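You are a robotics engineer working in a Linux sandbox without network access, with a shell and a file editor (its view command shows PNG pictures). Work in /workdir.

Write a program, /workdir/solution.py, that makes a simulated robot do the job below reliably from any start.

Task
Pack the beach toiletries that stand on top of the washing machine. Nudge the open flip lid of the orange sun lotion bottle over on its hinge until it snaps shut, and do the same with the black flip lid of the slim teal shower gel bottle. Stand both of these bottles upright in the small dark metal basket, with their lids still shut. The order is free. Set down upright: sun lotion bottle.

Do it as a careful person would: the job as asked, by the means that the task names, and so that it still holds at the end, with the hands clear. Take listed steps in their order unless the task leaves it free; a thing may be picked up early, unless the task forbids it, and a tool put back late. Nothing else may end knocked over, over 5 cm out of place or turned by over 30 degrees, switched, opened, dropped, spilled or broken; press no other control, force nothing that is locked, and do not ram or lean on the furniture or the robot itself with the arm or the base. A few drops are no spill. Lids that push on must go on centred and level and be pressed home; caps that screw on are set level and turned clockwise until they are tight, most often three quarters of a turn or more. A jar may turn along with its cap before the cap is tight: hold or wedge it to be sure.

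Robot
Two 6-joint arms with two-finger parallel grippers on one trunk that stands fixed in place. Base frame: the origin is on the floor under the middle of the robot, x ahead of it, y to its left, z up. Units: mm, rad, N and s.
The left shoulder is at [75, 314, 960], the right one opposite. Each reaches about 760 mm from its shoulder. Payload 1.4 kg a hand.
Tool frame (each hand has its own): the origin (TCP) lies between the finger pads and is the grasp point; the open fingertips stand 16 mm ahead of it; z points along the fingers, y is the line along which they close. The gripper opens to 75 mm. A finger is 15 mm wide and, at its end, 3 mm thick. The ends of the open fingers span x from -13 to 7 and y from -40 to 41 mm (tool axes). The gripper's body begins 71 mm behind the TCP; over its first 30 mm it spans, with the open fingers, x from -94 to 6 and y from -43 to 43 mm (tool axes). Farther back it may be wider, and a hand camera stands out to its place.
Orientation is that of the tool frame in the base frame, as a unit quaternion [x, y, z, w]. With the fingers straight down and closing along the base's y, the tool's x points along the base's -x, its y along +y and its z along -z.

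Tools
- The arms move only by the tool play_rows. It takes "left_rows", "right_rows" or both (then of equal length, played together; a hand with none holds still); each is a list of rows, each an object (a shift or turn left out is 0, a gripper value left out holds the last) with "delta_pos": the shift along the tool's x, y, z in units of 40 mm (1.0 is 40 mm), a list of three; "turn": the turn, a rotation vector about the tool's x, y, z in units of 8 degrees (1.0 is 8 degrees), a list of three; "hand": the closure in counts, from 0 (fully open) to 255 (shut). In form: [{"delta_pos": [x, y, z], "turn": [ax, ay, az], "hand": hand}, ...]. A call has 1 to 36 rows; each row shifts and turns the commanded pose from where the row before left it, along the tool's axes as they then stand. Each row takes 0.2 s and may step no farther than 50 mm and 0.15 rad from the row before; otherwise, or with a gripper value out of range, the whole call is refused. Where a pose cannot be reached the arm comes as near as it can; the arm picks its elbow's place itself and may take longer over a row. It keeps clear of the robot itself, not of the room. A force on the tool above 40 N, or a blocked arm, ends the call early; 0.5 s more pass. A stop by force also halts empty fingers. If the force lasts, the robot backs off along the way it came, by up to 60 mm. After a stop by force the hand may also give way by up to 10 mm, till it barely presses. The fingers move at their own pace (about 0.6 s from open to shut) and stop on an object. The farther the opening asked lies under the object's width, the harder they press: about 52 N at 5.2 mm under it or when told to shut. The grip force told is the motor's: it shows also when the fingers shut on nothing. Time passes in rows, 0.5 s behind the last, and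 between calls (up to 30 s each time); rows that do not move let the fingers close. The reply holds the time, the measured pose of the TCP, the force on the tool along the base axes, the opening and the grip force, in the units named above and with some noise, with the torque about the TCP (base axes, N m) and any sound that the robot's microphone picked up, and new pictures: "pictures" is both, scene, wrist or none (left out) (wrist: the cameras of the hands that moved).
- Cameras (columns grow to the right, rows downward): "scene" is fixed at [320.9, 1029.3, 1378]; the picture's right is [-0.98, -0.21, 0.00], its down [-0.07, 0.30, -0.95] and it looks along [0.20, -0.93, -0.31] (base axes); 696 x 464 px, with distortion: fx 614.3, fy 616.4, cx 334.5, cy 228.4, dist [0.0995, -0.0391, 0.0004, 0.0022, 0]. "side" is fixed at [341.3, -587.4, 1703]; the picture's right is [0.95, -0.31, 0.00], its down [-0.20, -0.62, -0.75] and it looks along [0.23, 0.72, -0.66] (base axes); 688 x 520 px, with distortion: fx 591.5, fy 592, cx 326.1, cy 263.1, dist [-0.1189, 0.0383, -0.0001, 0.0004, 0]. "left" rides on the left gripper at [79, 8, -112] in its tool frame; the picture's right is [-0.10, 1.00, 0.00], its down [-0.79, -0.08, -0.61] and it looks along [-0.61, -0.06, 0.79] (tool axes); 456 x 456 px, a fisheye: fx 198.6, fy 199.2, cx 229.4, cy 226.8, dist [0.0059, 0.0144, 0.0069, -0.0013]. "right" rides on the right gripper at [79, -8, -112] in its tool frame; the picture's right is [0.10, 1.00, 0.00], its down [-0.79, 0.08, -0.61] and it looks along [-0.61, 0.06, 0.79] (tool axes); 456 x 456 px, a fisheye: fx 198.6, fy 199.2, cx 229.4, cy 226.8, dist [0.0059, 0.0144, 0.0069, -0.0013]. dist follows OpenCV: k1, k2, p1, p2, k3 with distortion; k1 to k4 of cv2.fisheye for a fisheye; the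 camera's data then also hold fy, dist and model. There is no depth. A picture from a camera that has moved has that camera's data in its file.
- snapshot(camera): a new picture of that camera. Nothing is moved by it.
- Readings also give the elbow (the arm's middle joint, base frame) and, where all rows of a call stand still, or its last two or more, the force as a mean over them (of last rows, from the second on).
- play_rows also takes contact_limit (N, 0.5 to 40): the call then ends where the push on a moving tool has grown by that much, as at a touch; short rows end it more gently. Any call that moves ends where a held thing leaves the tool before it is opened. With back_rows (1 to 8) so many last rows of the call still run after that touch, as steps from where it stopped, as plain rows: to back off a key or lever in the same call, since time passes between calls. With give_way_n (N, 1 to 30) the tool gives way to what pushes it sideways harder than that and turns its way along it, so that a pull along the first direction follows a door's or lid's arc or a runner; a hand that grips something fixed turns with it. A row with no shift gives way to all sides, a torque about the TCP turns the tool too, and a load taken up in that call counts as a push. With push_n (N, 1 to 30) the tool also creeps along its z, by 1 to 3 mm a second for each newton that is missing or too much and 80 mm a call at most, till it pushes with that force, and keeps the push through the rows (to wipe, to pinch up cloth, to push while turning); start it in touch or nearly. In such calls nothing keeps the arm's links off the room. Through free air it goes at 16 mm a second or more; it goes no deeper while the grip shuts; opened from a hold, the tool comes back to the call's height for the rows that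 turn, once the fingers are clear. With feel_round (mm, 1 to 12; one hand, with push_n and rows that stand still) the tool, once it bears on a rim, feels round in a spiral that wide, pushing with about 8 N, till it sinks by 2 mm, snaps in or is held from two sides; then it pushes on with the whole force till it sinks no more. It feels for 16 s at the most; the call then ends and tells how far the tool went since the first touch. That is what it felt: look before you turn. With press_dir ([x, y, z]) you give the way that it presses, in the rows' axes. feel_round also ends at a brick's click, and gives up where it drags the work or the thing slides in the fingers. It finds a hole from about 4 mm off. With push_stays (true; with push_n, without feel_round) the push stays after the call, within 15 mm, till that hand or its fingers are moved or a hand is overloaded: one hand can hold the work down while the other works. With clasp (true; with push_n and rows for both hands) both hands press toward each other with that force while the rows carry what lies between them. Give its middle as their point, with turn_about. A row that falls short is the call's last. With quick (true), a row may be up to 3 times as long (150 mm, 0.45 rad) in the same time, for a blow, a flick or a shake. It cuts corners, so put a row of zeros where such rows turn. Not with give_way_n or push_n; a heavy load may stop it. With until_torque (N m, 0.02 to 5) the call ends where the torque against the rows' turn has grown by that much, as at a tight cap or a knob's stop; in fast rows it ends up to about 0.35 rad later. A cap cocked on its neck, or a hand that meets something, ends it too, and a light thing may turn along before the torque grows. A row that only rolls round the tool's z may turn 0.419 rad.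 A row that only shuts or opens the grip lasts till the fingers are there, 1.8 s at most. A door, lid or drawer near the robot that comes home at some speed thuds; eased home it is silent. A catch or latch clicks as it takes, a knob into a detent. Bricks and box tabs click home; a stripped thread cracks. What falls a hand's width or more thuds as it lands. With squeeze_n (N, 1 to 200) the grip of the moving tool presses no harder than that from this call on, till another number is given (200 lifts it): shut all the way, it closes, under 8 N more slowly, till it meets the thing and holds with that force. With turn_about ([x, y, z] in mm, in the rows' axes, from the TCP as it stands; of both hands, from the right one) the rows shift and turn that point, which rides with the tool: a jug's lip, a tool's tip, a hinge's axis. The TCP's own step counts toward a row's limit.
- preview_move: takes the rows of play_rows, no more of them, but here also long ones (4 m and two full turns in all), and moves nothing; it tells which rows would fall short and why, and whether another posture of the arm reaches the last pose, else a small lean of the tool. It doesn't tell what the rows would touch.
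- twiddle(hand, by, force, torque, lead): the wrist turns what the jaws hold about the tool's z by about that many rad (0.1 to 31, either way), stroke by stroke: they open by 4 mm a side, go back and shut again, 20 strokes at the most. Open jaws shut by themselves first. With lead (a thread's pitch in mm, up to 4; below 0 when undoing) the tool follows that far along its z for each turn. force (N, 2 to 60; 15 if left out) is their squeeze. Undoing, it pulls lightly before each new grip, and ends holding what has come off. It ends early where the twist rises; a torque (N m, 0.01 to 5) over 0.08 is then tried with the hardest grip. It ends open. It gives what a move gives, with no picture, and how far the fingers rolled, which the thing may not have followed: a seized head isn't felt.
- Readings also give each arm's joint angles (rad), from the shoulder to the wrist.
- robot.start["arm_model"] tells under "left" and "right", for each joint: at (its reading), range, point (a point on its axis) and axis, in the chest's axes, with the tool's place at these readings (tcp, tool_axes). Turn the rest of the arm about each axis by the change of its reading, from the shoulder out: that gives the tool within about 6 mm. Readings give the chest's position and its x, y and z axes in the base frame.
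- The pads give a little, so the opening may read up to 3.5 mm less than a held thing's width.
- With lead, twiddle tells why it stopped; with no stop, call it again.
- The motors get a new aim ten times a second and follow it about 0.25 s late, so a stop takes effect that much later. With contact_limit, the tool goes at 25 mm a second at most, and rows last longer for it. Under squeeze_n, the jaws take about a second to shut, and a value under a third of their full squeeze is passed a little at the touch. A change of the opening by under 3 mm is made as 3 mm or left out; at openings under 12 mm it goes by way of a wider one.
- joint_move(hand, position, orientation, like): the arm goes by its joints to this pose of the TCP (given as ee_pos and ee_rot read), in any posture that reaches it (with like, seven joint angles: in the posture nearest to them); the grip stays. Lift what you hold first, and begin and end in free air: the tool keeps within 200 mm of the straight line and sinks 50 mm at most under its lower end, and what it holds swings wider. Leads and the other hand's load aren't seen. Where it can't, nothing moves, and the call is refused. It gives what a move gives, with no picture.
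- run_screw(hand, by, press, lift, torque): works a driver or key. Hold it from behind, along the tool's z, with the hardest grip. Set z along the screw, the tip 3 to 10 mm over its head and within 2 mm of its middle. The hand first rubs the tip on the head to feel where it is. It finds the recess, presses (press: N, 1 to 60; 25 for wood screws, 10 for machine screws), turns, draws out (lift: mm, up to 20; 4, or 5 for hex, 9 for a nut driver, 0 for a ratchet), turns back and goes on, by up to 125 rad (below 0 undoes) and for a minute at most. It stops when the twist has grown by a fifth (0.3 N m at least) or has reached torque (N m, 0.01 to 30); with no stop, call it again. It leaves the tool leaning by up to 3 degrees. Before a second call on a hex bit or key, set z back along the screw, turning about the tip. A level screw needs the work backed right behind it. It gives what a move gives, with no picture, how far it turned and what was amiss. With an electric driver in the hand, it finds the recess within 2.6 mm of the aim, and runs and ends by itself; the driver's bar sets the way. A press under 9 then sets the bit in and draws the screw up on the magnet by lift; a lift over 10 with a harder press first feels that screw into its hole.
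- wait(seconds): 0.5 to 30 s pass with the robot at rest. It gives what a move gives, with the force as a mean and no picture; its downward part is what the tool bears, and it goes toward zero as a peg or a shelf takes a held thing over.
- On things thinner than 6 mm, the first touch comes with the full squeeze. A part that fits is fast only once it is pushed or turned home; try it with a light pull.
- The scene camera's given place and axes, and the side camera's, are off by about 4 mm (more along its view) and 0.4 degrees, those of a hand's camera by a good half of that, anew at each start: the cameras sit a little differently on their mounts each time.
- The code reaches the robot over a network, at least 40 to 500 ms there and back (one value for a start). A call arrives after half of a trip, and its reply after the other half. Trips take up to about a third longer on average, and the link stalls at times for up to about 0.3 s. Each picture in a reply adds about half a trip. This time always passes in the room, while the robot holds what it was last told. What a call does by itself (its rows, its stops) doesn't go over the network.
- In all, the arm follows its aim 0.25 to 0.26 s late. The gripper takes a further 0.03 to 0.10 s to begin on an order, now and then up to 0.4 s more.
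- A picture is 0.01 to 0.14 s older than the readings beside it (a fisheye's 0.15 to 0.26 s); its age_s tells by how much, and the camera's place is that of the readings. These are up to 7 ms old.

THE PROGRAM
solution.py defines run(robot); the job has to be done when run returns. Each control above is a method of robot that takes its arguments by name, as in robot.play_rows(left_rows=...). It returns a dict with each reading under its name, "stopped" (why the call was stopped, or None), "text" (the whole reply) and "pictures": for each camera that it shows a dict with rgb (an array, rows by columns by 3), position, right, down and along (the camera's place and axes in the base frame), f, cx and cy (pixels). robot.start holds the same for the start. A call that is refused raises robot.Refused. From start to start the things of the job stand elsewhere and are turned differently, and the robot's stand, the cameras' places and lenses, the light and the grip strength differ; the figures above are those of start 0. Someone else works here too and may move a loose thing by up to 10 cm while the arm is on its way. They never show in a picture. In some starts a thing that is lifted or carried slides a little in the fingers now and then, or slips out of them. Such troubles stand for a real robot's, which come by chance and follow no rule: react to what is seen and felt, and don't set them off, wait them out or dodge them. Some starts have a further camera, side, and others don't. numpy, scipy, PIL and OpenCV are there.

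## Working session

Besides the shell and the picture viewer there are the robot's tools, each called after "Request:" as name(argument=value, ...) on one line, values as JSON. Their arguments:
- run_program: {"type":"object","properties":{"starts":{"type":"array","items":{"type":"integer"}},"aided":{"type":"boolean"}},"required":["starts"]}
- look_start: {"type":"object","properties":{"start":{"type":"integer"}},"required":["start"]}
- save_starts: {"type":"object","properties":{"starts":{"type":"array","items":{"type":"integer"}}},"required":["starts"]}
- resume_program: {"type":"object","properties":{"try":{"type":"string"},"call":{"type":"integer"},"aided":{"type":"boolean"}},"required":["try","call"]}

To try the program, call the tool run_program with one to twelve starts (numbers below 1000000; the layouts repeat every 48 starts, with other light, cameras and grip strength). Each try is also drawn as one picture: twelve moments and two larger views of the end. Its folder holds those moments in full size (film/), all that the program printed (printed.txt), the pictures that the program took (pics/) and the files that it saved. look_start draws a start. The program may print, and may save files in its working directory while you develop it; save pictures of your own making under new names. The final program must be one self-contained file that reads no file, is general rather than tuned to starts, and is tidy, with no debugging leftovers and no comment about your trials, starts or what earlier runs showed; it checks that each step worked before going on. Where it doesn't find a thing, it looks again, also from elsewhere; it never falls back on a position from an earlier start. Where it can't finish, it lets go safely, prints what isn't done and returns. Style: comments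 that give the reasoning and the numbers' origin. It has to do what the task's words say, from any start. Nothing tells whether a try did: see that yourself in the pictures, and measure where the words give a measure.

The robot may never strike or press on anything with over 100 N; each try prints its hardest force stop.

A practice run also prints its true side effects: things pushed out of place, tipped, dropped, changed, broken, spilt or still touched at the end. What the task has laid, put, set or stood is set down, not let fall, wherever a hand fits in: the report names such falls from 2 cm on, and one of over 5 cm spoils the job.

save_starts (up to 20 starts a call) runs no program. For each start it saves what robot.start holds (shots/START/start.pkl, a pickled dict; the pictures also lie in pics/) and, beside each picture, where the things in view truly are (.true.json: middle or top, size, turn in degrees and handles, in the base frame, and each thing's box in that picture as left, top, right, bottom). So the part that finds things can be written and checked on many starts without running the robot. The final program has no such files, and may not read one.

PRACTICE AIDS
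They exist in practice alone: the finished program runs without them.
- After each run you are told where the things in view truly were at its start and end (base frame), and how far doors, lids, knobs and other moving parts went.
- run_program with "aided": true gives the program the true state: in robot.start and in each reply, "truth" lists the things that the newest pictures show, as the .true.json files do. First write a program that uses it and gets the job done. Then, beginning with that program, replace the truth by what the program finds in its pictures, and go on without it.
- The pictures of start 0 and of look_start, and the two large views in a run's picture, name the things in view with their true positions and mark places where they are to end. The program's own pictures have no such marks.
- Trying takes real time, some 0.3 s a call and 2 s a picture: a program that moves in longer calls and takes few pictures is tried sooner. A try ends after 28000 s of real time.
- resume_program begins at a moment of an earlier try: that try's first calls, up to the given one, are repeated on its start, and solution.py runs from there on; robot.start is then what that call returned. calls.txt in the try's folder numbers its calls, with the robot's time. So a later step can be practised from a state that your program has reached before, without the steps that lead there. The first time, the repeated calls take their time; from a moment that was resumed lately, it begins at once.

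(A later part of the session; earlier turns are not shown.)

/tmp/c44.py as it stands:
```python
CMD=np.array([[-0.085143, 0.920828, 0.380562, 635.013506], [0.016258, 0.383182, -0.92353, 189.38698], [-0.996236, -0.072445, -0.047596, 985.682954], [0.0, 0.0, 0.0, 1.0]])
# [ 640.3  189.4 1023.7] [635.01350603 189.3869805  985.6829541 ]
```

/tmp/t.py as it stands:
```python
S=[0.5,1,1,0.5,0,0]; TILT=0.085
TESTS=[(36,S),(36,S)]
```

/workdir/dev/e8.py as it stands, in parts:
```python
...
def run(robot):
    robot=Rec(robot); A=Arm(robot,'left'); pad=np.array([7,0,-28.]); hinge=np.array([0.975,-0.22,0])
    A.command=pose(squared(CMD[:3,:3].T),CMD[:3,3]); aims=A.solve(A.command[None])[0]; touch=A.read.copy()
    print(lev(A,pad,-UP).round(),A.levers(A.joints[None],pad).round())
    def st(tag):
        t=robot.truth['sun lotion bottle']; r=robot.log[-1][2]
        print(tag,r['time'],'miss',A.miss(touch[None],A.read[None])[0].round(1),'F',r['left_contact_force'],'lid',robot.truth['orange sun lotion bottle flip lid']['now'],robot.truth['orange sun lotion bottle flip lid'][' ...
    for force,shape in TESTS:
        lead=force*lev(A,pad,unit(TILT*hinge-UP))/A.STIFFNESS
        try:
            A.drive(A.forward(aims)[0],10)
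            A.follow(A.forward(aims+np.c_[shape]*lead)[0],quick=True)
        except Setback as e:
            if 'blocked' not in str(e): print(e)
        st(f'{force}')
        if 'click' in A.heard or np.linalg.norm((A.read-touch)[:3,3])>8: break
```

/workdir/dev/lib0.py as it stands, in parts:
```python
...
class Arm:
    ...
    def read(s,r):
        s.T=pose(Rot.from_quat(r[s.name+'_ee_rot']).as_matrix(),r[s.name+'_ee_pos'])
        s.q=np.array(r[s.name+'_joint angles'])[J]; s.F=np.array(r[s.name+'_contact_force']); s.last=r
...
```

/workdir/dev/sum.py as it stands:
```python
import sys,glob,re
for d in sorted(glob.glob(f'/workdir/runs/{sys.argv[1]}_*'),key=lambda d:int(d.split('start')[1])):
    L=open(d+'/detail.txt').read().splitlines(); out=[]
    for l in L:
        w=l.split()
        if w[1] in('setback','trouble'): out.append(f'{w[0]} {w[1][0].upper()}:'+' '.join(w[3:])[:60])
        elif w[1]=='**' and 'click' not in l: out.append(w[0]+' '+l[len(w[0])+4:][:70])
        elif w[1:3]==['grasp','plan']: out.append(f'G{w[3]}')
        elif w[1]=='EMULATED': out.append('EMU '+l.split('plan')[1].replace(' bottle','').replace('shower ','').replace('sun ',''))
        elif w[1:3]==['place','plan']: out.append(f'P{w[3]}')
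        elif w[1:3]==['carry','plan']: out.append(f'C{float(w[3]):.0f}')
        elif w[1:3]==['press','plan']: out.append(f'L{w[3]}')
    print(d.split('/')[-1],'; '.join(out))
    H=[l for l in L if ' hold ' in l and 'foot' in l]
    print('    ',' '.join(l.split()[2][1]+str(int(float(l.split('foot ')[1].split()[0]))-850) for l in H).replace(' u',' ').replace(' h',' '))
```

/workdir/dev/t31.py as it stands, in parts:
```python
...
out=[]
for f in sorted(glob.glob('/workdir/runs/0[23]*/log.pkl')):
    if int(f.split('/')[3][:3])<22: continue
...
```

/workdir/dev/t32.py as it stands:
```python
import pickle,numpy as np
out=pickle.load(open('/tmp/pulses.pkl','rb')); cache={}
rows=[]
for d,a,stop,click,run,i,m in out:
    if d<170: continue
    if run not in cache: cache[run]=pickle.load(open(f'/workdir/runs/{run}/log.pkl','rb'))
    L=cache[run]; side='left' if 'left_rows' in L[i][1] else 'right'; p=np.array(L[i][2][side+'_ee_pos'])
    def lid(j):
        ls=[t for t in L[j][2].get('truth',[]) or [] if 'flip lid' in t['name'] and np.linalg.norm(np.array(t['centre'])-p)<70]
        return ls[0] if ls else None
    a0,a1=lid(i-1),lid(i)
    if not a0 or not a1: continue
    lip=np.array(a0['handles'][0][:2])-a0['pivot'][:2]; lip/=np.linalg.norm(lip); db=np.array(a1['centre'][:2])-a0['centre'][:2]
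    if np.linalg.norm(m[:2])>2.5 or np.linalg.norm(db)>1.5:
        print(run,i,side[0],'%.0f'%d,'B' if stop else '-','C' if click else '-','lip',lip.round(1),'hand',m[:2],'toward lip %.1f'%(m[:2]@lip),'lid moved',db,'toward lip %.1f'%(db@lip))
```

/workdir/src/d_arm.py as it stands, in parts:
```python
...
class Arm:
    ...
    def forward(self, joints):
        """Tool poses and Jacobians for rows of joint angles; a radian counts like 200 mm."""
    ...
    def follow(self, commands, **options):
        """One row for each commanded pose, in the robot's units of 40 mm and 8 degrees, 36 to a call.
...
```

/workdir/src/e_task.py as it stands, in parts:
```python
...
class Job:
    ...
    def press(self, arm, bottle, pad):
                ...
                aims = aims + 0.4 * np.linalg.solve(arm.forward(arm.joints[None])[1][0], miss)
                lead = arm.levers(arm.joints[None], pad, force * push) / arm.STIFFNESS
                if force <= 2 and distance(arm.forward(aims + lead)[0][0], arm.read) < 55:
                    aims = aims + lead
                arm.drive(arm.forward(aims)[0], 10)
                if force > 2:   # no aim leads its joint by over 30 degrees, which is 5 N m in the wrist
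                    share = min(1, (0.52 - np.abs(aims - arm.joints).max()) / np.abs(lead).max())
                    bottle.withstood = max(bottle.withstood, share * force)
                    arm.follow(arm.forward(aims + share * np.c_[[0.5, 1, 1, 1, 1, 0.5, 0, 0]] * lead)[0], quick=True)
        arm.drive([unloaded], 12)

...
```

Request:
run_program(starts=[128,130,34,98,24,104], aided=true)

```text
start 128: the program ran to its end; ended at 350 s after 336 calls; force stops 0; side effects: none; picture: runs/045_start128/film.png
truly, at the start (base frame, mm): orange sun lotion bottle flip lid middle [661.0, 211.0, 1016.0], turned to 80.0 degrees (shut 0.0, open 150.0); teal shower gel bottle flip lid middle [652.0, -154.0, 1036.0], turned to 80.0 degrees (shut 0.0, open 150.0); sun lotion bottle middle [647.0, 214.0, 926.0], turned -102.0 degrees; top basket top [685.0, -21.0, 854.0], turned -90.0 degrees; shower gel bottle middle [653.0, -140.0, 936.0], turned 175.0 degrees; washing machine start button middle [544.0, -275.0, 760.0], slid to -0.0 (shut 0.0, open 2.0); washing machine power button middle [544.0, -170.0, 760.0], slid to -0.0 (shut 0.0, open 2.0); tumble dryer water tank middle [598.0, -462.0, 768.0], slid to 0.0 (shut 0.0, open 200.0); washing machine soap drawer middle [627.0, 166.0, 770.0], slid to 0.0 (shut 0.0, open 200.0); washing machine program dial middle [536.0, -15.0, 776.0], turned to 0.0 degrees (shut 0.0, open 315.0); tumble dryer program dial middle [516.0, -645.0, 776.0], turned to 0.0 degrees (shut 0.0, open 315.0); wire basket middle [685.0, -22.0, 902.0], turned -90.0 degrees
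truly, at the end (base frame, mm): orange sun lotion bottle flip lid middle [713.0, 15.0, 1010.0], turned to -0.0 degrees (shut 0.0, open 150.0); teal shower gel bottle flip lid middle [703.0, -59.0, 1030.0], turned to -0.0 degrees (shut 0.0, open 150.0); sun lotion bottle middle [712.0, 15.0, 930.0], turned 151.0 degrees; top basket top [685.0, -22.0, 854.0], turned -90.0 degrees; shower gel bottle middle [703.0, -59.0, 940.0], turned -156.0 degrees; washing machine start button middle [544.0, -275.0, 760.0], slid to -0.0 (shut 0.0, open 2.0); washing machine power button middle [544.0, -170.0, 760.0], slid to -0.0 (shut 0.0, open 2.0); washing machine soap drawer middle [627.0, 166.0, 770.0], slid to 0.0 (shut 0.0, open 200.0)
truly, parts that move: orange sun lotion bottle flip lid turns from 0 (shut) to 150 (open) degrees: 80 at the start, -0 to 80 on the way, -0 at the end; teal shower gel bottle flip lid turns from 0 (shut) to 150 (open) degrees: 80 at the start, -0 to 80 on the way, -0 at the end; washing machine start button slides from 0 (shut) to 2 (open) mm: -0 at the start, -0 to -0 on the way, -0 at the end; washing machine power button slides from 0 (shut) to 2 (open) mm: -0 at the start, -0 to -0 on the way, -0 at the end; tumble dryer water tank slides from 0 (shut) to 200 (open) mm: 0 at the start, 0 to 0 on the way, 0 at the end; washing machine soap drawer slides from 0 (shut) to 200 (open) mm: 0 at the start, 0 to 0 on the way, 0 at the end; washing machine program dial turns from 0 (shut) to 315 (open) degrees: 0 at the start, 0 to 0 on the way, 0 at the end; tumble dryer program dial turns from 0 (shut) to 315 (open) degrees: 0 at the start, 0 to 0 on the way, 0 at the end
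Done: both bottles stand shut in the basket.

start 130: the program ran to its end; ended at 510 s after 485 calls; force stops 0; side effects: none; picture: runs/045_start130/film.png
truly, at the start (base frame, mm): orange sun lotion bottle flip lid middle [737.0, 231.0, 1016.0], turned to 80.0 degrees (shut 0.0, open 150.0); teal shower gel bottle flip lid middle [604.0, -275.0, 1036.0], turned to 80.0 degrees (shut 0.0, open 150.0); sun lotion bottle middle [738.0, 246.0, 926.0], turned 177.0 degrees; top basket top [611.0, -83.0, 854.0], turned 84.0 degrees; shower gel bottle middle [591.0, -282.0, 936.0], turned -61.0 degrees; washing machine start button middle [494.0, -275.0, 760.0], slid to -0.0 (shut 0.0, open 2.0); washing machine power button middle [494.0, -170.0, 760.0], slid to -0.0 (shut 0.0, open 2.0); tumble dryer water tank middle [548.0, -462.0, 768.0], slid to 0.0 (shut 0.0, open 200.0); washing machine soap drawer middle [577.0, 166.0, 770.0], slid to 0.0 (shut 0.0, open 200.0); wire basket middle [611.0, -83.0, 902.0], turned 84.0 degrees; washing machine program dial middle [486.0, -15.0, 776.0], turned to 0.0 degrees (shut 0.0, open 315.0); tumble dryer program dial middle [466.0, -645.0, 776.0], turned to 0.0 degrees (shut 0.0, open 315.0); laundry liquid bottle middle [780.0, 150.0, 950.0], turned -90.0 degrees; laundry liquid bottle cap middle [780.0, 150.0, 1043.0], turned -90.0 degrees
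truly, at the end (base frame, mm): orange sun lotion bottle flip lid middle [583.0, -56.0, 1010.0], turned to -0.0 degrees (shut 0.0, open 150.0); teal shower gel bottle flip lid middle [583.0, -120.0, 1030.0], turned to -0.0 degrees (shut 0.0, open 150.0); sun lotion bottle middle [583.0, -56.0, 930.0], turned 144.0 degrees; top basket top [611.0, -83.0, 854.0], turned 84.0 degrees; shower gel bottle middle [583.0, -120.0, 940.0], turned 7.0 degrees; washing machine start button middle [494.0, -275.0, 760.0], slid to -0.0 (shut 0.0, open 2.0); wire basket middle [611.0, -83.0, 902.0], turned 84.0 degrees; washing machine power button middle [494.0, -170.0, 760.0], slid to -0.0 (shut 0.0, open 2.0); laundry liquid bottle cap middle [780.0, 150.0, 1043.0], turned -90.0 degrees; washing machine soap drawer middle [577.0, 166.0, 770.0], slid to 0.0 (shut 0.0, open 200.0); washing machine program dial middle [486.0, -15.0, 776.0], turned to 0.0 degrees (shut 0.0, open 315.0); tumble dryer water tank middle [548.0, -462.0, 768.0], slid to 0.0 (shut 0.0, open 200.0); laundry liquid bottle middle [780.0, 150.0, 950.0], turned -90.0 degrees
truly, parts that move: orange sun lotion bottle flip lid turns from 0 (shut) to 150 (open) degrees: 80 at the start, -0 to 80 on the way, -0 at the end; teal shower gel bottle flip lid turns from 0 (shut) to 150 (open) degrees: 80 at the start, -0 to 80 on the way, -0 at the end; washing machine start button slides from 0 (shut) to 2 (open) mm: -0 at the start, -0 to -0 on the way, -0 at the end; washing machine power button slides from 0 (shut) to 2 (open) mm: -0 at the start, -0 to -0 on the way, -0 at the end; tumble dryer water tank slides from 0 (shut) to 200 (open) mm: 0 at the start, 0 to 0 on the way, 0 at the end; washing machine soap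 drawer slides from 0 (shut) to 200 (open) mm: 0 at the start, 0 to 0 on the way, 0 at the end; washing machine program dial turns from 0 (shut) to 315 (open) degrees: 0 at the start, 0 to 0 on the way, 0 at the end; tumble dryer program dial turns from 0 (shut) to 315 (open) degrees: 0 at the start, 0 to 0 on the way, 0 at the end
Setback: the lid of the sun lotion bottle did not click.
Done: both bottles stand shut in the basket.

start 34: the program ran to its end; ended at 586 s after 477 calls; force stops 0; side effects: none; picture: runs/045_start34/film.png
truly, at the start (base frame, mm): orange sun lotion bottle flip lid middle [737.0, 231.0, 1016.0], turned to 80.0 degrees (shut 0.0, open 150.0); teal shower gel bottle flip lid middle [604.0, -275.0, 1036.0], turned to 80.0 degrees (shut 0.0, open 150.0); sun lotion bottle middle [738.0, 246.0, 926.0], turned 177.0 degrees; top basket top [611.0, -83.0, 854.0], turned 84.0 degrees; shower gel bottle middle [591.0, -282.0, 936.0], turned -61.0 degrees; washing machine start button middle [494.0, -275.0, 760.0], slid to -0.0 (shut 0.0, open 2.0); washing machine power button middle [494.0, -170.0, 760.0], slid to -0.0 (shut 0.0, open 2.0); tumble dryer water tank middle [548.0, -462.0, 768.0], slid to 0.0 (shut 0.0, open 200.0); washing machine soap drawer middle [577.0, 166.0, 770.0], slid to 0.0 (shut 0.0, open 200.0); wire basket middle [611.0, -83.0, 902.0], turned 84.0 degrees; washing machine program dial middle [486.0, -15.0, 776.0], turned to 0.0 degrees (shut 0.0, open 315.0); tumble dryer program dial middle [466.0, -645.0, 776.0], turned to 0.0 degrees (shut 0.0, open 315.0); laundry liquid bottle middle [780.0, 150.0, 950.0], turned -90.0 degrees; laundry liquid bottle cap middle [780.0, 150.0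, 1043.0], turned -90.0 degrees
truly, at the end (base frame, mm): orange sun lotion bottle flip lid middle [580.0, -60.0, 1010.0], turned to -0.0 degrees (shut 0.0, open 150.0); teal shower gel bottle flip lid middle [582.0, -121.0, 1030.0], turned to -0.0 degrees (shut 0.0, open 150.0); sun lotion bottle middle [580.0, -61.0, 930.0], turned 144.0 degrees; top basket top [611.0, -83.0, 854.0], turned 84.0 degrees; shower gel bottle middle [582.0, -121.0, 940.0], turned 4.0 degrees; washing machine start button middle [494.0, -275.0, 760.0], slid to -0.0 (shut 0.0, open 2.0); wire basket middle [611.0, -83.0, 902.0], turned 84.0 degrees; washing machine power button middle [494.0, -170.0, 760.0], slid to -0.0 (shut 0.0, open 2.0); laundry liquid bottle cap middle [780.0, 150.0, 1043.0], turned -90.0 degrees; washing machine soap drawer middle [577.0, 166.0, 770.0], slid to 0.0 (shut 0.0, open 200.0); washing machine program dial middle [486.0, -15.0, 776.0], turned to 0.0 degrees (shut 0.0, open 315.0); tumble dryer water tank middle [548.0, -462.0, 768.0], slid to 0.0 (shut 0.0, open 200.0); laundry liquid bottle middle [780.0, 150.0, 950.0], turned -90.0 degrees
truly, parts that move: orange sun lotion bottle flip lid turns from 0 (shut) to 150 (open) degrees: 80 at the start, -0 to 80 on the way, -0 at the end; teal shower gel bottle flip lid turns from 0 (shut) to 150 (open) degrees: 80 at the start, -0 to 80 on the way, -0 at the end; washing machine start button slides from 0 (shut) to 2 (open) mm: -0 at the start, -0 to -0 on the way, -0 at the end; washing machine power button slides from 0 (shut) to 2 (open) mm: -0 at the start, -0 to -0 on the way, -0 at the end; tumble dryer water tank slides from 0 (shut) to 200 (open) mm: 0 at the start, 0 to 0 on the way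, 0 at the end; washing machine soap drawer slides from 0 (shut) to 200 (open) mm: 0 at the start, 0 to 0 on the way, 0 at the end; washing machine program dial turns from 0 (shut) to 315 (open) degrees: 0 at the start, 0 to 0 on the way, 0 at the end; tumble dryer program dial turns from 0 (shut) to 315 (open) degrees: 0 at the start, 0 to 0 on the way, 0 at the end
Setback: the lid of the sun lotion bottle did not click.
Done: both bottles stand shut in the basket.

start 98: the program ran to its end; ended at 426 s after 355 calls; force stops 0; side effects: none; picture: runs/045_start98/film.png
truly, at the start (base frame, mm): orange sun lotion bottle flip lid middle [684.0, 334.0, 1016.0], turned to 80.0 degrees (shut 0.0, open 150.0); teal shower gel bottle flip lid middle [571.0, -141.0, 1036.0], turned to 80.0 degrees (shut 0.0, open 150.0); sun lotion bottle middle [682.0, 348.0, 926.0], turned -174.0 degrees; top basket top [592.0, 96.0, 854.0], turned -143.0 degrees; shower gel bottle middle [584.0, -135.0, 936.0], turned 113.0 degrees; washing machine start button middle [494.0, -175.0, 760.0], slid to -0.0 (shut 0.0, open 2.0); tumble dryer water tank middle [548.0, -362.0, 768.0], slid to 0.0 (shut 0.0, open 200.0); washing machine soap drawer middle [577.0, 266.0, 770.0], slid to 0.0 (shut 0.0, open 200.0); washing machine program dial middle [486.0, 85.0, 776.0], turned to 0.0 degrees (shut 0.0, open 315.0); tumble dryer program dial middle [466.0, -545.0, 776.0], turned to 0.0 degrees (shut 0.0, open 315.0); washing machine power button middle [494.0, -70.0, 760.0], slid to -0.0 (shut 0.0, open 2.0); wire basket middle [592.0, 96.0, 902.0], turned -143.0 degrees; laundry liquid bottle middle [780.0, 250.0, 950.0], turned -90.0 degrees; laundry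 liquid bottle cap middle [780.0, 250.0, 1043.0], turned -90.0 degrees; t-shirt middle [767.0, -504.0, 880.0], its own corners [[713.0, -349.0, 858.0], [829.0, -342.0, 855.0], [685.0, -449.0, 856.0], [851.0, -446.0, 861.0]], 26% lying open; tumble dryer power button middle [474.0, -700.0, 760.0], slid to -0.0 (shut 0.0, open 2.0)
truly, at the end (base frame, mm): orange sun lotion bottle flip lid middle [586.0, 164.0, 1010.0], turned to -0.0 degrees (shut 0.0, open 150.0); teal shower gel bottle flip lid middle [620.0, 70.0, 1030.0], turned to -0.0 degrees (shut 0.0, open 150.0); sun lotion bottle middle [586.0, 163.0, 930.0], turned -151.0 degrees; top basket top [592.0, 96.0, 854.0], turned -143.0 degrees; shower gel bottle middle [620.0, 69.0, 940.0], turned -146.0 degrees; wire basket middle [592.0, 96.0, 902.0], turned -143.0 degrees; washing machine start button middle [494.0, -175.0, 760.0], slid to -0.0 (shut 0.0, open 2.0); laundry liquid bottle cap middle [780.0, 250.0, 1043.0], turned -90.0 degrees; tumble dryer water tank middle [548.0, -362.0, 768.0], slid to 0.0 (shut 0.0, open 200.0); washing machine soap drawer middle [577.0, 266.0, 770.0], slid to 0.0 (shut 0.0, open 200.0); washing machine program dial middle [486.0, 85.0, 776.0], turned to 0.0 degrees (shut 0.0, open 315.0); washing machine power button middle [494.0, -70.0, 760.0], slid to -0.0 (shut 0.0, open 2.0); fabric conditioner bottle cap middle [780.0, 110.0, 1043.0], turned -90.0 degrees; laundry liquid bottle middle [780.0, 250.0, 950.0], turned -90.0 degrees
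truly, parts that move: orange sun lotion bottle flip lid turns from 0 (shut) to 150 (open) degrees: 80 at the start, -0 to 80 on the way, -0 at the end; teal shower gel bottle flip lid turns from 0 (shut) to 150 (open) degrees: 80 at the start, -0 to 80 on the way, -0 at the end; washing machine start button slides from 0 (shut) to 2 (open) mm: -0 at the start, -0 to -0 on the way, -0 at the end; tumble dryer water tank slides from 0 (shut) to 200 (open) mm: 0 at the start, 0 to 0 on the way, 0 at the end; washing machine soap drawer slides from 0 (shut) to 200 (open) mm: 0 at the start, 0 to 0 on the way, 0 at the end; washing machine program dial turns from 0 (shut) to 315 (open) degrees: 0 at the start, 0 to 0 on the way, 0 at the end; tumble dryer program dial turns from 0 (shut) to 315 (open) degrees: 0 at the start, 0 to 0 on the way, 0 at the end; washing machine power button slides from 0 (shut) to 2 (open) mm: -0 at the start, -0 to -0 on the way, -0 at the end
Setback: the lid of the sun lotion bottle did not click.
Done: both bottles stand shut in the basket.

start 24: the program ran to its end; ended at 402 s after 311 calls; force stops 0; side effects: none; picture: runs/045_start24/film.png
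truly, at the start (base frame, mm): orange sun lotion bottle flip lid middle [689.0, 283.0, 1016.0], turned to 80.0 degrees (shut 0.0, open 150.0); teal shower gel bottle flip lid middle [636.0, -246.0, 1036.0], turned to 80.0 degrees (shut 0.0, open 150.0); sun lotion bottle middle [697.0, 295.0, 926.0], turned 148.0 degrees; top basket top [651.0, 70.0, 854.0], turned 83.0 degrees; shower gel bottle middle [647.0, -236.0, 936.0], turned 132.0 degrees; washing machine start button middle [544.0, -225.0, 760.0], slid to -0.0 (shut 0.0, open 2.0); tumble dryer water tank middle [598.0, -412.0, 768.0], slid to 0.0 (shut 0.0, open 200.0); washing machine power button middle [544.0, -120.0, 760.0], slid to -0.0 (shut 0.0, open 2.0); washing machine soap drawer middle [627.0, 216.0, 770.0], slid to 0.0 (shut 0.0, open 200.0); washing machine program dial middle [536.0, 35.0, 776.0], turned to 0.0 degrees (shut 0.0, open 315.0); tumble dryer program dial middle [516.0, -595.0, 776.0], turned to 0.0 degrees (shut 0.0, open 315.0); wire basket middle [651.0, 70.0, 902.0], turned 83.0 degrees; laundry liquid bottle middle [830.0, 200.0, 950.0], turned -90.0 degrees
truly, at the end (base frame, mm): orange sun lotion bottle flip lid middle [628.0, 109.0, 1010.0], turned to -0.0 degrees (shut 0.0, open 150.0); teal shower gel bottle flip lid middle [625.0, 39.0, 1030.0], turned to -0.0 degrees (shut 0.0, open 150.0); sun lotion bottle middle [628.0, 109.0, 930.0], turned 156.0 degrees; top basket top [651.0, 70.0, 854.0], turned 83.0 degrees; shower gel bottle middle [625.0, 38.0, 940.0], turned -167.0 degrees; washing machine start button middle [544.0, -225.0, 760.0], slid to -0.0 (shut 0.0, open 2.0); wire basket middle [651.0, 70.0, 902.0], turned 83.0 degrees; washing machine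 power button middle [544.0, -120.0, 760.0], slid to -0.0 (shut 0.0, open 2.0); washing machine soap drawer middle [627.0, 216.0, 770.0], slid to 0.0 (shut 0.0, open 200.0); washing machine program dial middle [536.0, 35.0, 776.0], turned to 0.0 degrees (shut 0.0, open 315.0); laundry liquid bottle cap middle [830.0, 200.0, 1043.0], turned -90.0 degrees; tumble dryer water tank middle [598.0, -412.0, 768.0], slid to 0.0 (shut 0.0, open 200.0)
truly, parts that move: orange sun lotion bottle flip lid turns from 0 (shut) to 150 (open) degrees: 80 at the start, -0 to 80 on the way, -0 at the end; teal shower gel bottle flip lid turns from 0 (shut) to 150 (open) degrees: 80 at the start, -0 to 80 on the way, -0 at the end; washing machine start button slides from 0 (shut) to 2 (open) mm: -0 at the start, -0 to -0 on the way, -0 at the end; tumble dryer water tank slides from 0 (shut) to 200 (open) mm: 0 at the start, 0 to 0 on the way, 0 at the end; washing machine power button slides from 0 (shut) to 2 (open) mm: -0 at the start, -0 to -0 on the way, -0 at the end; washing machine soap drawer slides from 0 (shut) to 200 (open) mm: 0 at the start, 0 to 0 on the way, 0 at the end; washing machine program dial turns from 0 (shut) to 315 (open) degrees: 0 at the start, 0 to 0 on the way, 0 at the end; tumble dryer program dial turns from 0 (shut) to 315 (open) degrees: 0 at the start, 0 to 0 on the way, 0 at the end
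Done: both bottles stand shut in the basket.

start 104: the program ran to its end; ended at 380 s after 337 calls; force stops 0; side effects: none; picture: runs/045_start104/film.png
truly, at the start (base frame, mm): orange sun lotion bottle flip lid middle [669.0, 246.0, 1016.0], turned to 80.0 degrees (shut 0.0, open 150.0); teal shower gel bottle flip lid middle [713.0, -167.0, 1036.0], turned to 80.0 degrees (shut 0.0, open 150.0); sun lotion bottle middle [674.0, 232.0, 926.0], turned 21.0 degrees; top basket top [590.0, 16.0, 854.0], turned 97.0 degrees; shower gel bottle middle [700.0, -161.0, 936.0], turned -116.0 degrees; washing machine start button middle [494.0, -275.0, 760.0], slid to -0.0 (shut 0.0, open 2.0); washing machine power button middle [494.0, -170.0, 760.0], slid to -0.0 (shut 0.0, open 2.0); tumble dryer water tank middle [548.0, -462.0, 768.0], slid to 0.0 (shut 0.0, open 200.0); washing machine soap drawer middle [577.0, 166.0, 770.0], slid to 0.0 (shut 0.0, open 200.0); washing machine program dial middle [486.0, -15.0, 776.0], turned to 0.0 degrees (shut 0.0, open 315.0); wire basket middle [590.0, 16.0, 902.0], turned 97.0 degrees; tumble dryer program dial middle [466.0, -645.0, 776.0], turned to 0.0 degrees (shut 0.0, open 315.0); laundry liquid bottle middle [780.0, 150.0, 950.0], turned -90.0 degrees; laundry liquid bottle cap middle [780.0, 150.0, 1043.0], turned -90.0 degrees
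truly, at the end (base frame, mm): orange sun lotion bottle flip lid middle [566.0, 49.0, 1010.0], turned to -0.0 degrees (shut 0.0, open 150.0); teal shower gel bottle flip lid middle [557.0, -12.0, 1030.0], turned to -0.0 degrees (shut 0.0, open 150.0); sun lotion bottle middle [566.0, 49.0, 930.0], turned -8.0 degrees; top basket top [590.0, 16.0, 854.0], turned 97.0 degrees; shower gel bottle middle [557.0, -12.0, 940.0], turned -149.0 degrees; washing machine start button middle [494.0, -275.0, 760.0], slid to -0.0 (shut 0.0, open 2.0); washing machine power button middle [494.0, -170.0, 760.0], slid to -0.0 (shut 0.0, open 2.0); laundry liquid bottle cap middle [780.0, 150.0, 1043.0], turned -90.0 degrees; wire basket middle [590.0, 16.0, 902.0], turned 97.0 degrees; washing machine soap drawer middle [577.0, 166.0, 770.0], slid to 0.0 (shut 0.0, open 200.0); tumble dryer water tank middle [548.0, -462.0, 768.0], slid to 0.0 (shut 0.0, open 200.0); washing machine program dial middle [486.0, -15.0, 776.0], turned to 0.0 degrees (shut 0.0, open 315.0)
truly, parts that move: orange sun lotion bottle flip lid turns from 0 (shut) to 150 (open) degrees: 80 at the start, -0 to 80 on the way, -0 at the end; teal shower gel bottle flip lid turns from 0 (shut) to 150 (open) degrees: 80 at the start, -0 to 80.2 on the way, -0 at the end; washing machine start button slides from 0 (shut) to 2 (open) mm: -0 at the start, -0 to -0 on the way, -0 at the end; washing machine power button slides from 0 (shut) to 2 (open) mm: -0 at the start, -0 to -0 on the way, -0 at the end; tumble dryer water tank slides from 0 (shut) to 200 (open) mm: 0 at the start, 0 to 0 on the way, 0 at the end; washing machine soap drawer slides from 0 (shut) to 200 (open) mm: 0 at the start, 0 to 0 on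 the way, 0 at the end; washing machine program dial turns from 0 (shut) to 315 (open) degrees: 0 at the start, 0 to 0 on the way, 0 at the end; tumble dryer program dial turns from 0 (shut) to 315 (open) degrees: 0 at the start, 0 to 0 on the way, 0 at the end
Done: both bottles stand shut in the basket.
```

```bash
cd /workdir; sed -i "s#runs/0\[23\]\*/log.pkl#runs/045*/log.pkl#" dev/t31.py; python3 dev/t31.py | head -20; python3 dev/t32.py; python3 dev/sum.py 045 | grep -v "^    "; grep -h "press [0-9]\|press plan\|\*\*" runs/045_start34/detail.txt | cut -c1-90 | grep -v "press [12] "
```

```text
299 0.86 row 5ked (hand on s False 045_start130 40 [-5.6  0.   0.2]
288 0.84 row 6cked (hand on  True 045_start104 84 [ 4.6 -1.1  3.1]
281 0.82 row 5ked (hand on s False 045_start34 43 [-0.9  0.3  1.2]
245 0.68  False 045_start130 38 [-1.7 -1.6  0.1]
238 0.66  False 045_start34 41 [-1.1 -0.1  0. ]
236 0.68  False 045_start104 82 [-2.8  1.3  0. ]
224 0.69 row 4ked (hand on s True 045_start98 82 [ 2.7 -0.9  4. ]
221 0.72 row 5ked (hand on s False 045_start98 40 [ 0.2 -1.3  1.5]
221 0.77 row 5ked (hand on s True 045_start128 42 [-5.6  2.5 -3.9]
214 0.67 row 5ked (hand on s True 045_start24 41 [-1.1 -1.3  3.2]
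188 0.65  False 045_start128 40 [ 0.3  0.  -0.2]
187 0.52  False 045_start130 36 [-0.2  0.   0.2]
182 0.58  False 045_start98 38 [ 0.1 -0.3  0.1]
181 0.52  False 045_start104 80 [-1.   0.6 -0.3]
180 0.50  False 045_start34 39 [1.9 0.4 0.5]
178 0.66 row 6ked (hand on s True 045_start34 193 [ 1.3 -0.9 -2.2]
176 0.58  True 045_start128 82 [ 0.2  2.  -3. ]
175 0.53  False 045_start24 39 [ 0.5  0.9 -0.5]
174 0.64 row 5ked (hand on s True 045_start130 185 [-0.2 -1.3 -1.7]
172 0.67  True 045_start130 231 [ 3.5 -0.3 -2.5]
045_start130 40 l 299 B - lip [0. 1.] hand [-5.6  0. ] toward lip -0.2 lid moved [ 7. -9.] toward lip -8.7
045_start104 84 r 288 B C lip [-0.9  0.5] hand [ 4.6 -1.1] toward lip -4.6 lid moved [15. -6.] toward lip -16.1
045_start104 82 r 236 - - lip [-0.9  0.4] hand [-2.8  1.3] toward lip 3.1 lid moved [-3.  0.] toward lip 2.7
045_start98 82 l 224 B C lip [-0.1  1. ] hand [ 2.7 -0.9] toward lip -1.2 lid moved [-1.  2.] toward lip 2.1
045_start128 42 l 221 B C lip [-1.   0.3] hand [-5.6  2.5] toward lip 6.1 lid moved [-5.  1.] toward lip 5.1
045_start24 41 l 214 B C lip [0.5 0.8] hand [-1.1 -1.3] toward lip -1.7 lid moved [ 8. 14.] toward lip 16.1
045_start34 39 l 180 - - lip [0. 1.] hand [1.9 0.4] toward lip 0.5 lid moved [2. 0.] toward lip 0.1
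045_start128 82 r 176 - C lip [0.1 1. ] hand [0.2 2. ] toward lip 2.0 lid moved [0. 2.] toward lip 2.0
045_start130 231 r 172 - C lip [-0.9 -0.5] hand [ 3.5 -0.3] toward lip -2.9 lid moved [4. 3.] toward lip -5.0
045_start24 L0.98; L1.0; G0.96; P0.97; C12; G0.94; P0.99; C21
045_start34 L1.0; 43  {'stopped in row 5 (left hand)': 'the arm was blocked (hand on someth; 46 S:the lid of the sun lotion bottle did not click; L1.0; G0.89; P1.00; C43; L1.0; L0.98; G0.98; P1.00; C20; G0.87; P0.99; C31
045_start98 L1.0; 40  {'stopped in row 5 (left hand)': 'the arm was blocked (hand on someth; 43 S:the lid of the sun lotion bottle did not click; L0.92; L1.0; G0.78; P0.74; C15; G0.97; 262  {'stopped in row 1 (right hand)': 'the held thing left the tool; the ; P1.00; C43
045_start104 L1.0; L1.0; G1.0; P0.98; C11; G1.0; P0.87; C25
045_start128 L1.0; L1.0; G0.92; P0.73; C17; G0.69; P0.76; C12
045_start130 L0.99; 40  {'stopped in row 5 (left hand)': 'the arm was blocked (hand on someth; 43 S:the lid of the sun lotion bottle did not click; L0.91; G0.68; P1.00; C47; L0.98; L1.0; G0.97; P1.00; C20; G1.0; P0.94; C27
10 press plan 1.0 189.01 -25.0 -28.0
35 press 6 [0.0, -0.4, 1.5, 0.97, 0.33, 0.81] [0.0, 0.04, 0.02, 0.07, 0.0, -0.0]
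37 press 11 [0.1, 0.5, 1.4, 0.07, 3.5, 0.82] [0.0, 0.04, 0.0, 0.1, 0.0, -0.0]
39 press 16 [-1.8, 0.2, 1.2, 0.3, 1.09, 0.54] [0.0, 0.03, 0.03, 0.08, 0.0, -0.0]
41 press 21 [-0.7, -0.2, 1.3, -0.58, 6.6, 0.0] [0.0, 0.03, -0.01, 0.14, 0.0, 0.0]
43 **  {'stopped in row 5 (left hand)': 'the arm was blocked (hand on something outside); 
53 press plan 1.0 189.1 -25.0 -28.0
160 press plan 1.0 106.1 -60.0 -28.0
185 press 6 [-0.4, -0.1, 3.8, -0.24, 1.17, 0.87] [-0.0, 0.05, 0.04, 0.06, 0.0, 0.03]
187 press 11 [-0.2, 0.5, 4.0, -0.16, 0.78, 0.47] [-0.0, 0.05, 0.04, 0.06, 0.0, 0.02]
189 press 21 [-0.6, 0.9, 4.2, -0.24, 1.17, 0.08] [-0.01, 0.05, 0.04, 0.06, -0.0, 0.03]
191 press 26 [0.2, -0.2, 3.7, -0.24, 2.2, -1.8] [-0.0, 0.06, 0.03, 0.08, -0.01, 0.02]
193 **  {'heard': 'click', 'stopped in row 6 (left hand)': 'the arm was blocked (hand on s
203 press plan 0.98 105.88 -60.0 -28.0
226 press 6 [-0.5, -0.3, 3.4, -0.68, -0.54, -1.66] [-0.0, 0.02, 0.03, 0.04, -0.02, -0.01]
228 **  {'heard': 'click'} 
228 press 11 [0.4, -0.3, 5.7, -0.78, -0.17, -1.26] [-0.0, 0.02, 0.02, 0.05, -0.02, -0.01]
```

```bash
cd /workdir; echo 'S=[0.5,1,0.5,0,0]; TILT=0.05
TESTS=[(26,S),(30,S),(34,S),(38,S),(42,S)]' > /tmp/t.py
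sed -i "/print(lev(A,pad,-UP)/d; s/if 'click' in A.heard or/if robot.log[-1][2]['stopped'] or 'click' in A.heard or/" dev/e8.py
cat src/[a-z]*.py dev/rec.py /tmp/c44.py /tmp/t.py dev/e8.py > solution.py
```

```text
(no output)
```

Request:
resume_program(try="034_start128", call=44, aided=true)

```text
start 128: the program ran to its end; ended at 61 s after 8 calls; force stops 0; side effects: sun lotion bottle flip is still touched; picture: runs/046_start128/film.png
truly, at the start (base frame, mm): orange sun lotion bottle flip lid middle [661.0, 211.0, 1016.0], turned to 80.0 degrees (shut 0.0, open 150.0); teal shower gel bottle flip lid middle [652.0, -154.0, 1036.0], turned to 80.0 degrees (shut 0.0, open 150.0); sun lotion bottle middle [647.0, 214.0, 926.0], turned -102.0 degrees; top basket top [685.0, -21.0, 854.0], turned -90.0 degrees; shower gel bottle middle [653.0, -140.0, 936.0], turned 175.0 degrees; washing machine start button middle [544.0, -275.0, 760.0], slid to -0.0 (shut 0.0, open 2.0); washing machine power button middle [544.0, -170.0, 760.0], slid to -0.0 (shut 0.0, open 2.0); tumble dryer water tank middle [598.0, -462.0, 768.0], slid to 0.0 (shut 0.0, open 200.0); washing machine soap drawer middle [627.0, 166.0, 770.0], slid to 0.0 (shut 0.0, open 200.0); washing machine program dial middle [536.0, -15.0, 776.0], turned to 0.0 degrees (shut 0.0, open 315.0); tumble dryer program dial middle [516.0, -645.0, 776.0], turned to 0.0 degrees (shut 0.0, open 315.0); wire basket middle [685.0, -22.0, 902.0], turned -90.0 degrees
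truly, at the end (base frame, mm): orange sun lotion bottle flip lid middle [646.0, 214.0, 1006.0], turned to -0.0 degrees (shut 0.0, open 150.0); teal shower gel bottle flip lid middle [652.0, -154.0, 1036.0], turned to 80.0 degrees (shut 0.0, open 150.0); sun lotion bottle middle [647.0, 214.0, 926.0], turned -103.0 degrees; top basket top [685.0, -21.0, 854.0], turned -90.0 degrees; shower gel bottle middle [653.0, -140.0, 936.0], turned 175.0 degrees; laundry liquid bottle cap middle [830.0, 150.0, 1043.0], turned -90.0 degrees; laundry liquid bottle middle [830.0, 150.0, 950.0], turned -90.0 degrees; washing machine soap drawer middle [627.0, 166.0, 770.0], slid to 0.0 (shut 0.0, open 200.0); fabric conditioner bottle cap middle [830.0, 10.0, 1043.0], turned -90.0 degrees; wire basket middle [685.0, -22.0, 902.0], turned -90.0 degrees; fabric conditioner bottle middle [830.0, 10.0, 950.0], turned -90.0 degrees; washing machine program dial middle [536.0, -15.0, 776.0], turned to 0.0 degrees (shut 0.0, open 315.0); washing machine start button middle [544.0, -275.0, 760.0], slid to -0.0 (shut 0.0, open 2.0); washing machine power button middle [544.0, -170.0, 760.0], slid to -0.0 (shut 0.0, open 2.0)
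truly, parts that move: orange sun lotion bottle flip lid turns from 0 (shut) to 150 (open) degrees: 80 at the start, -0 to 80 on the way, -0 at the end; teal shower gel bottle flip lid turns from 0 (shut) to 150 (open) degrees: 80 at the start, 80 to 80 on the way, 80 at the end; washing machine start button slides from 0 (shut) to 2 (open) mm: -0 at the start, -0 to -0 on the way, -0 at the end; washing machine power button slides from 0 (shut) to 2 (open) mm: -0 at the start, -0 to -0 on the way, -0 at the end; tumble dryer water tank slides from 0 (shut) to 200 (open) mm: 0 at the start, 0 to 0 on the way, 0 at the end; washing machine soap drawer slides from 0 (shut) to 200 (open) mm: 0 at the start, 0 to 0 on the way, 0 at the end; washing machine program dial turns from 0 (shut) to 315 (open) degrees: 0 at the start, 0 to 0 on the way, 0 at the end; tumble dryer program dial turns from 0 (shut) to 315 (open) degrees: 0 at the start, 0 to 0 on the way, 0 at the end
26 54.1 miss [-0.1  0.2 -0.3  0.2  0.2 -0.6] F [-7.2, -0.5, 3.2] lid 7.6 [647.0, 214.0, 1008.0] tilt 0  
30 56.5 miss [ 0.7 -0.4 -0.5  0.6  0.3 -0.2] F [-4.9, -0.7, 4.9] lid 7.6 [646.0, 214.0, 1008.0] tilt 0  
34 58.8 miss [ 0.2 -0.7 -0.4  0.6  0.9  0.8] F [-2.1, -0.4, 5.5] lid 7.7 [647.0, 214.0, 1008.0] tilt 0  
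38 60.8 miss [ 1.5 -0.1  0.8 -0.9  2.7  0.8] F [-5.5, -0.8, 1.7] lid -0.0 [646.0, 214.0, 1006.0] tilt 0 click stopped in row 4 (left hand): the arm was blocked (hand on s
```

```bash
cd /workdir; python3 - <<'EOF'
p='/workdir/src/e_task.py'; s=open(p).read()
s=s.replace("arm.follow(arm.forward(aims + share * np.c_[[0.5, 1, 1, 1, 1, 0.5, 0, 0]] * lead)[0], quick=True)",
"arm.follow(arm.forward(aims + share * np.c_[[0.4, 0.8, 1, 0.8, 0.4, 0, 0]] * lead)[0], quick=True)")
open(p,'w').write(s)
EOF
./mk.sh
```

```text
(no output)
```

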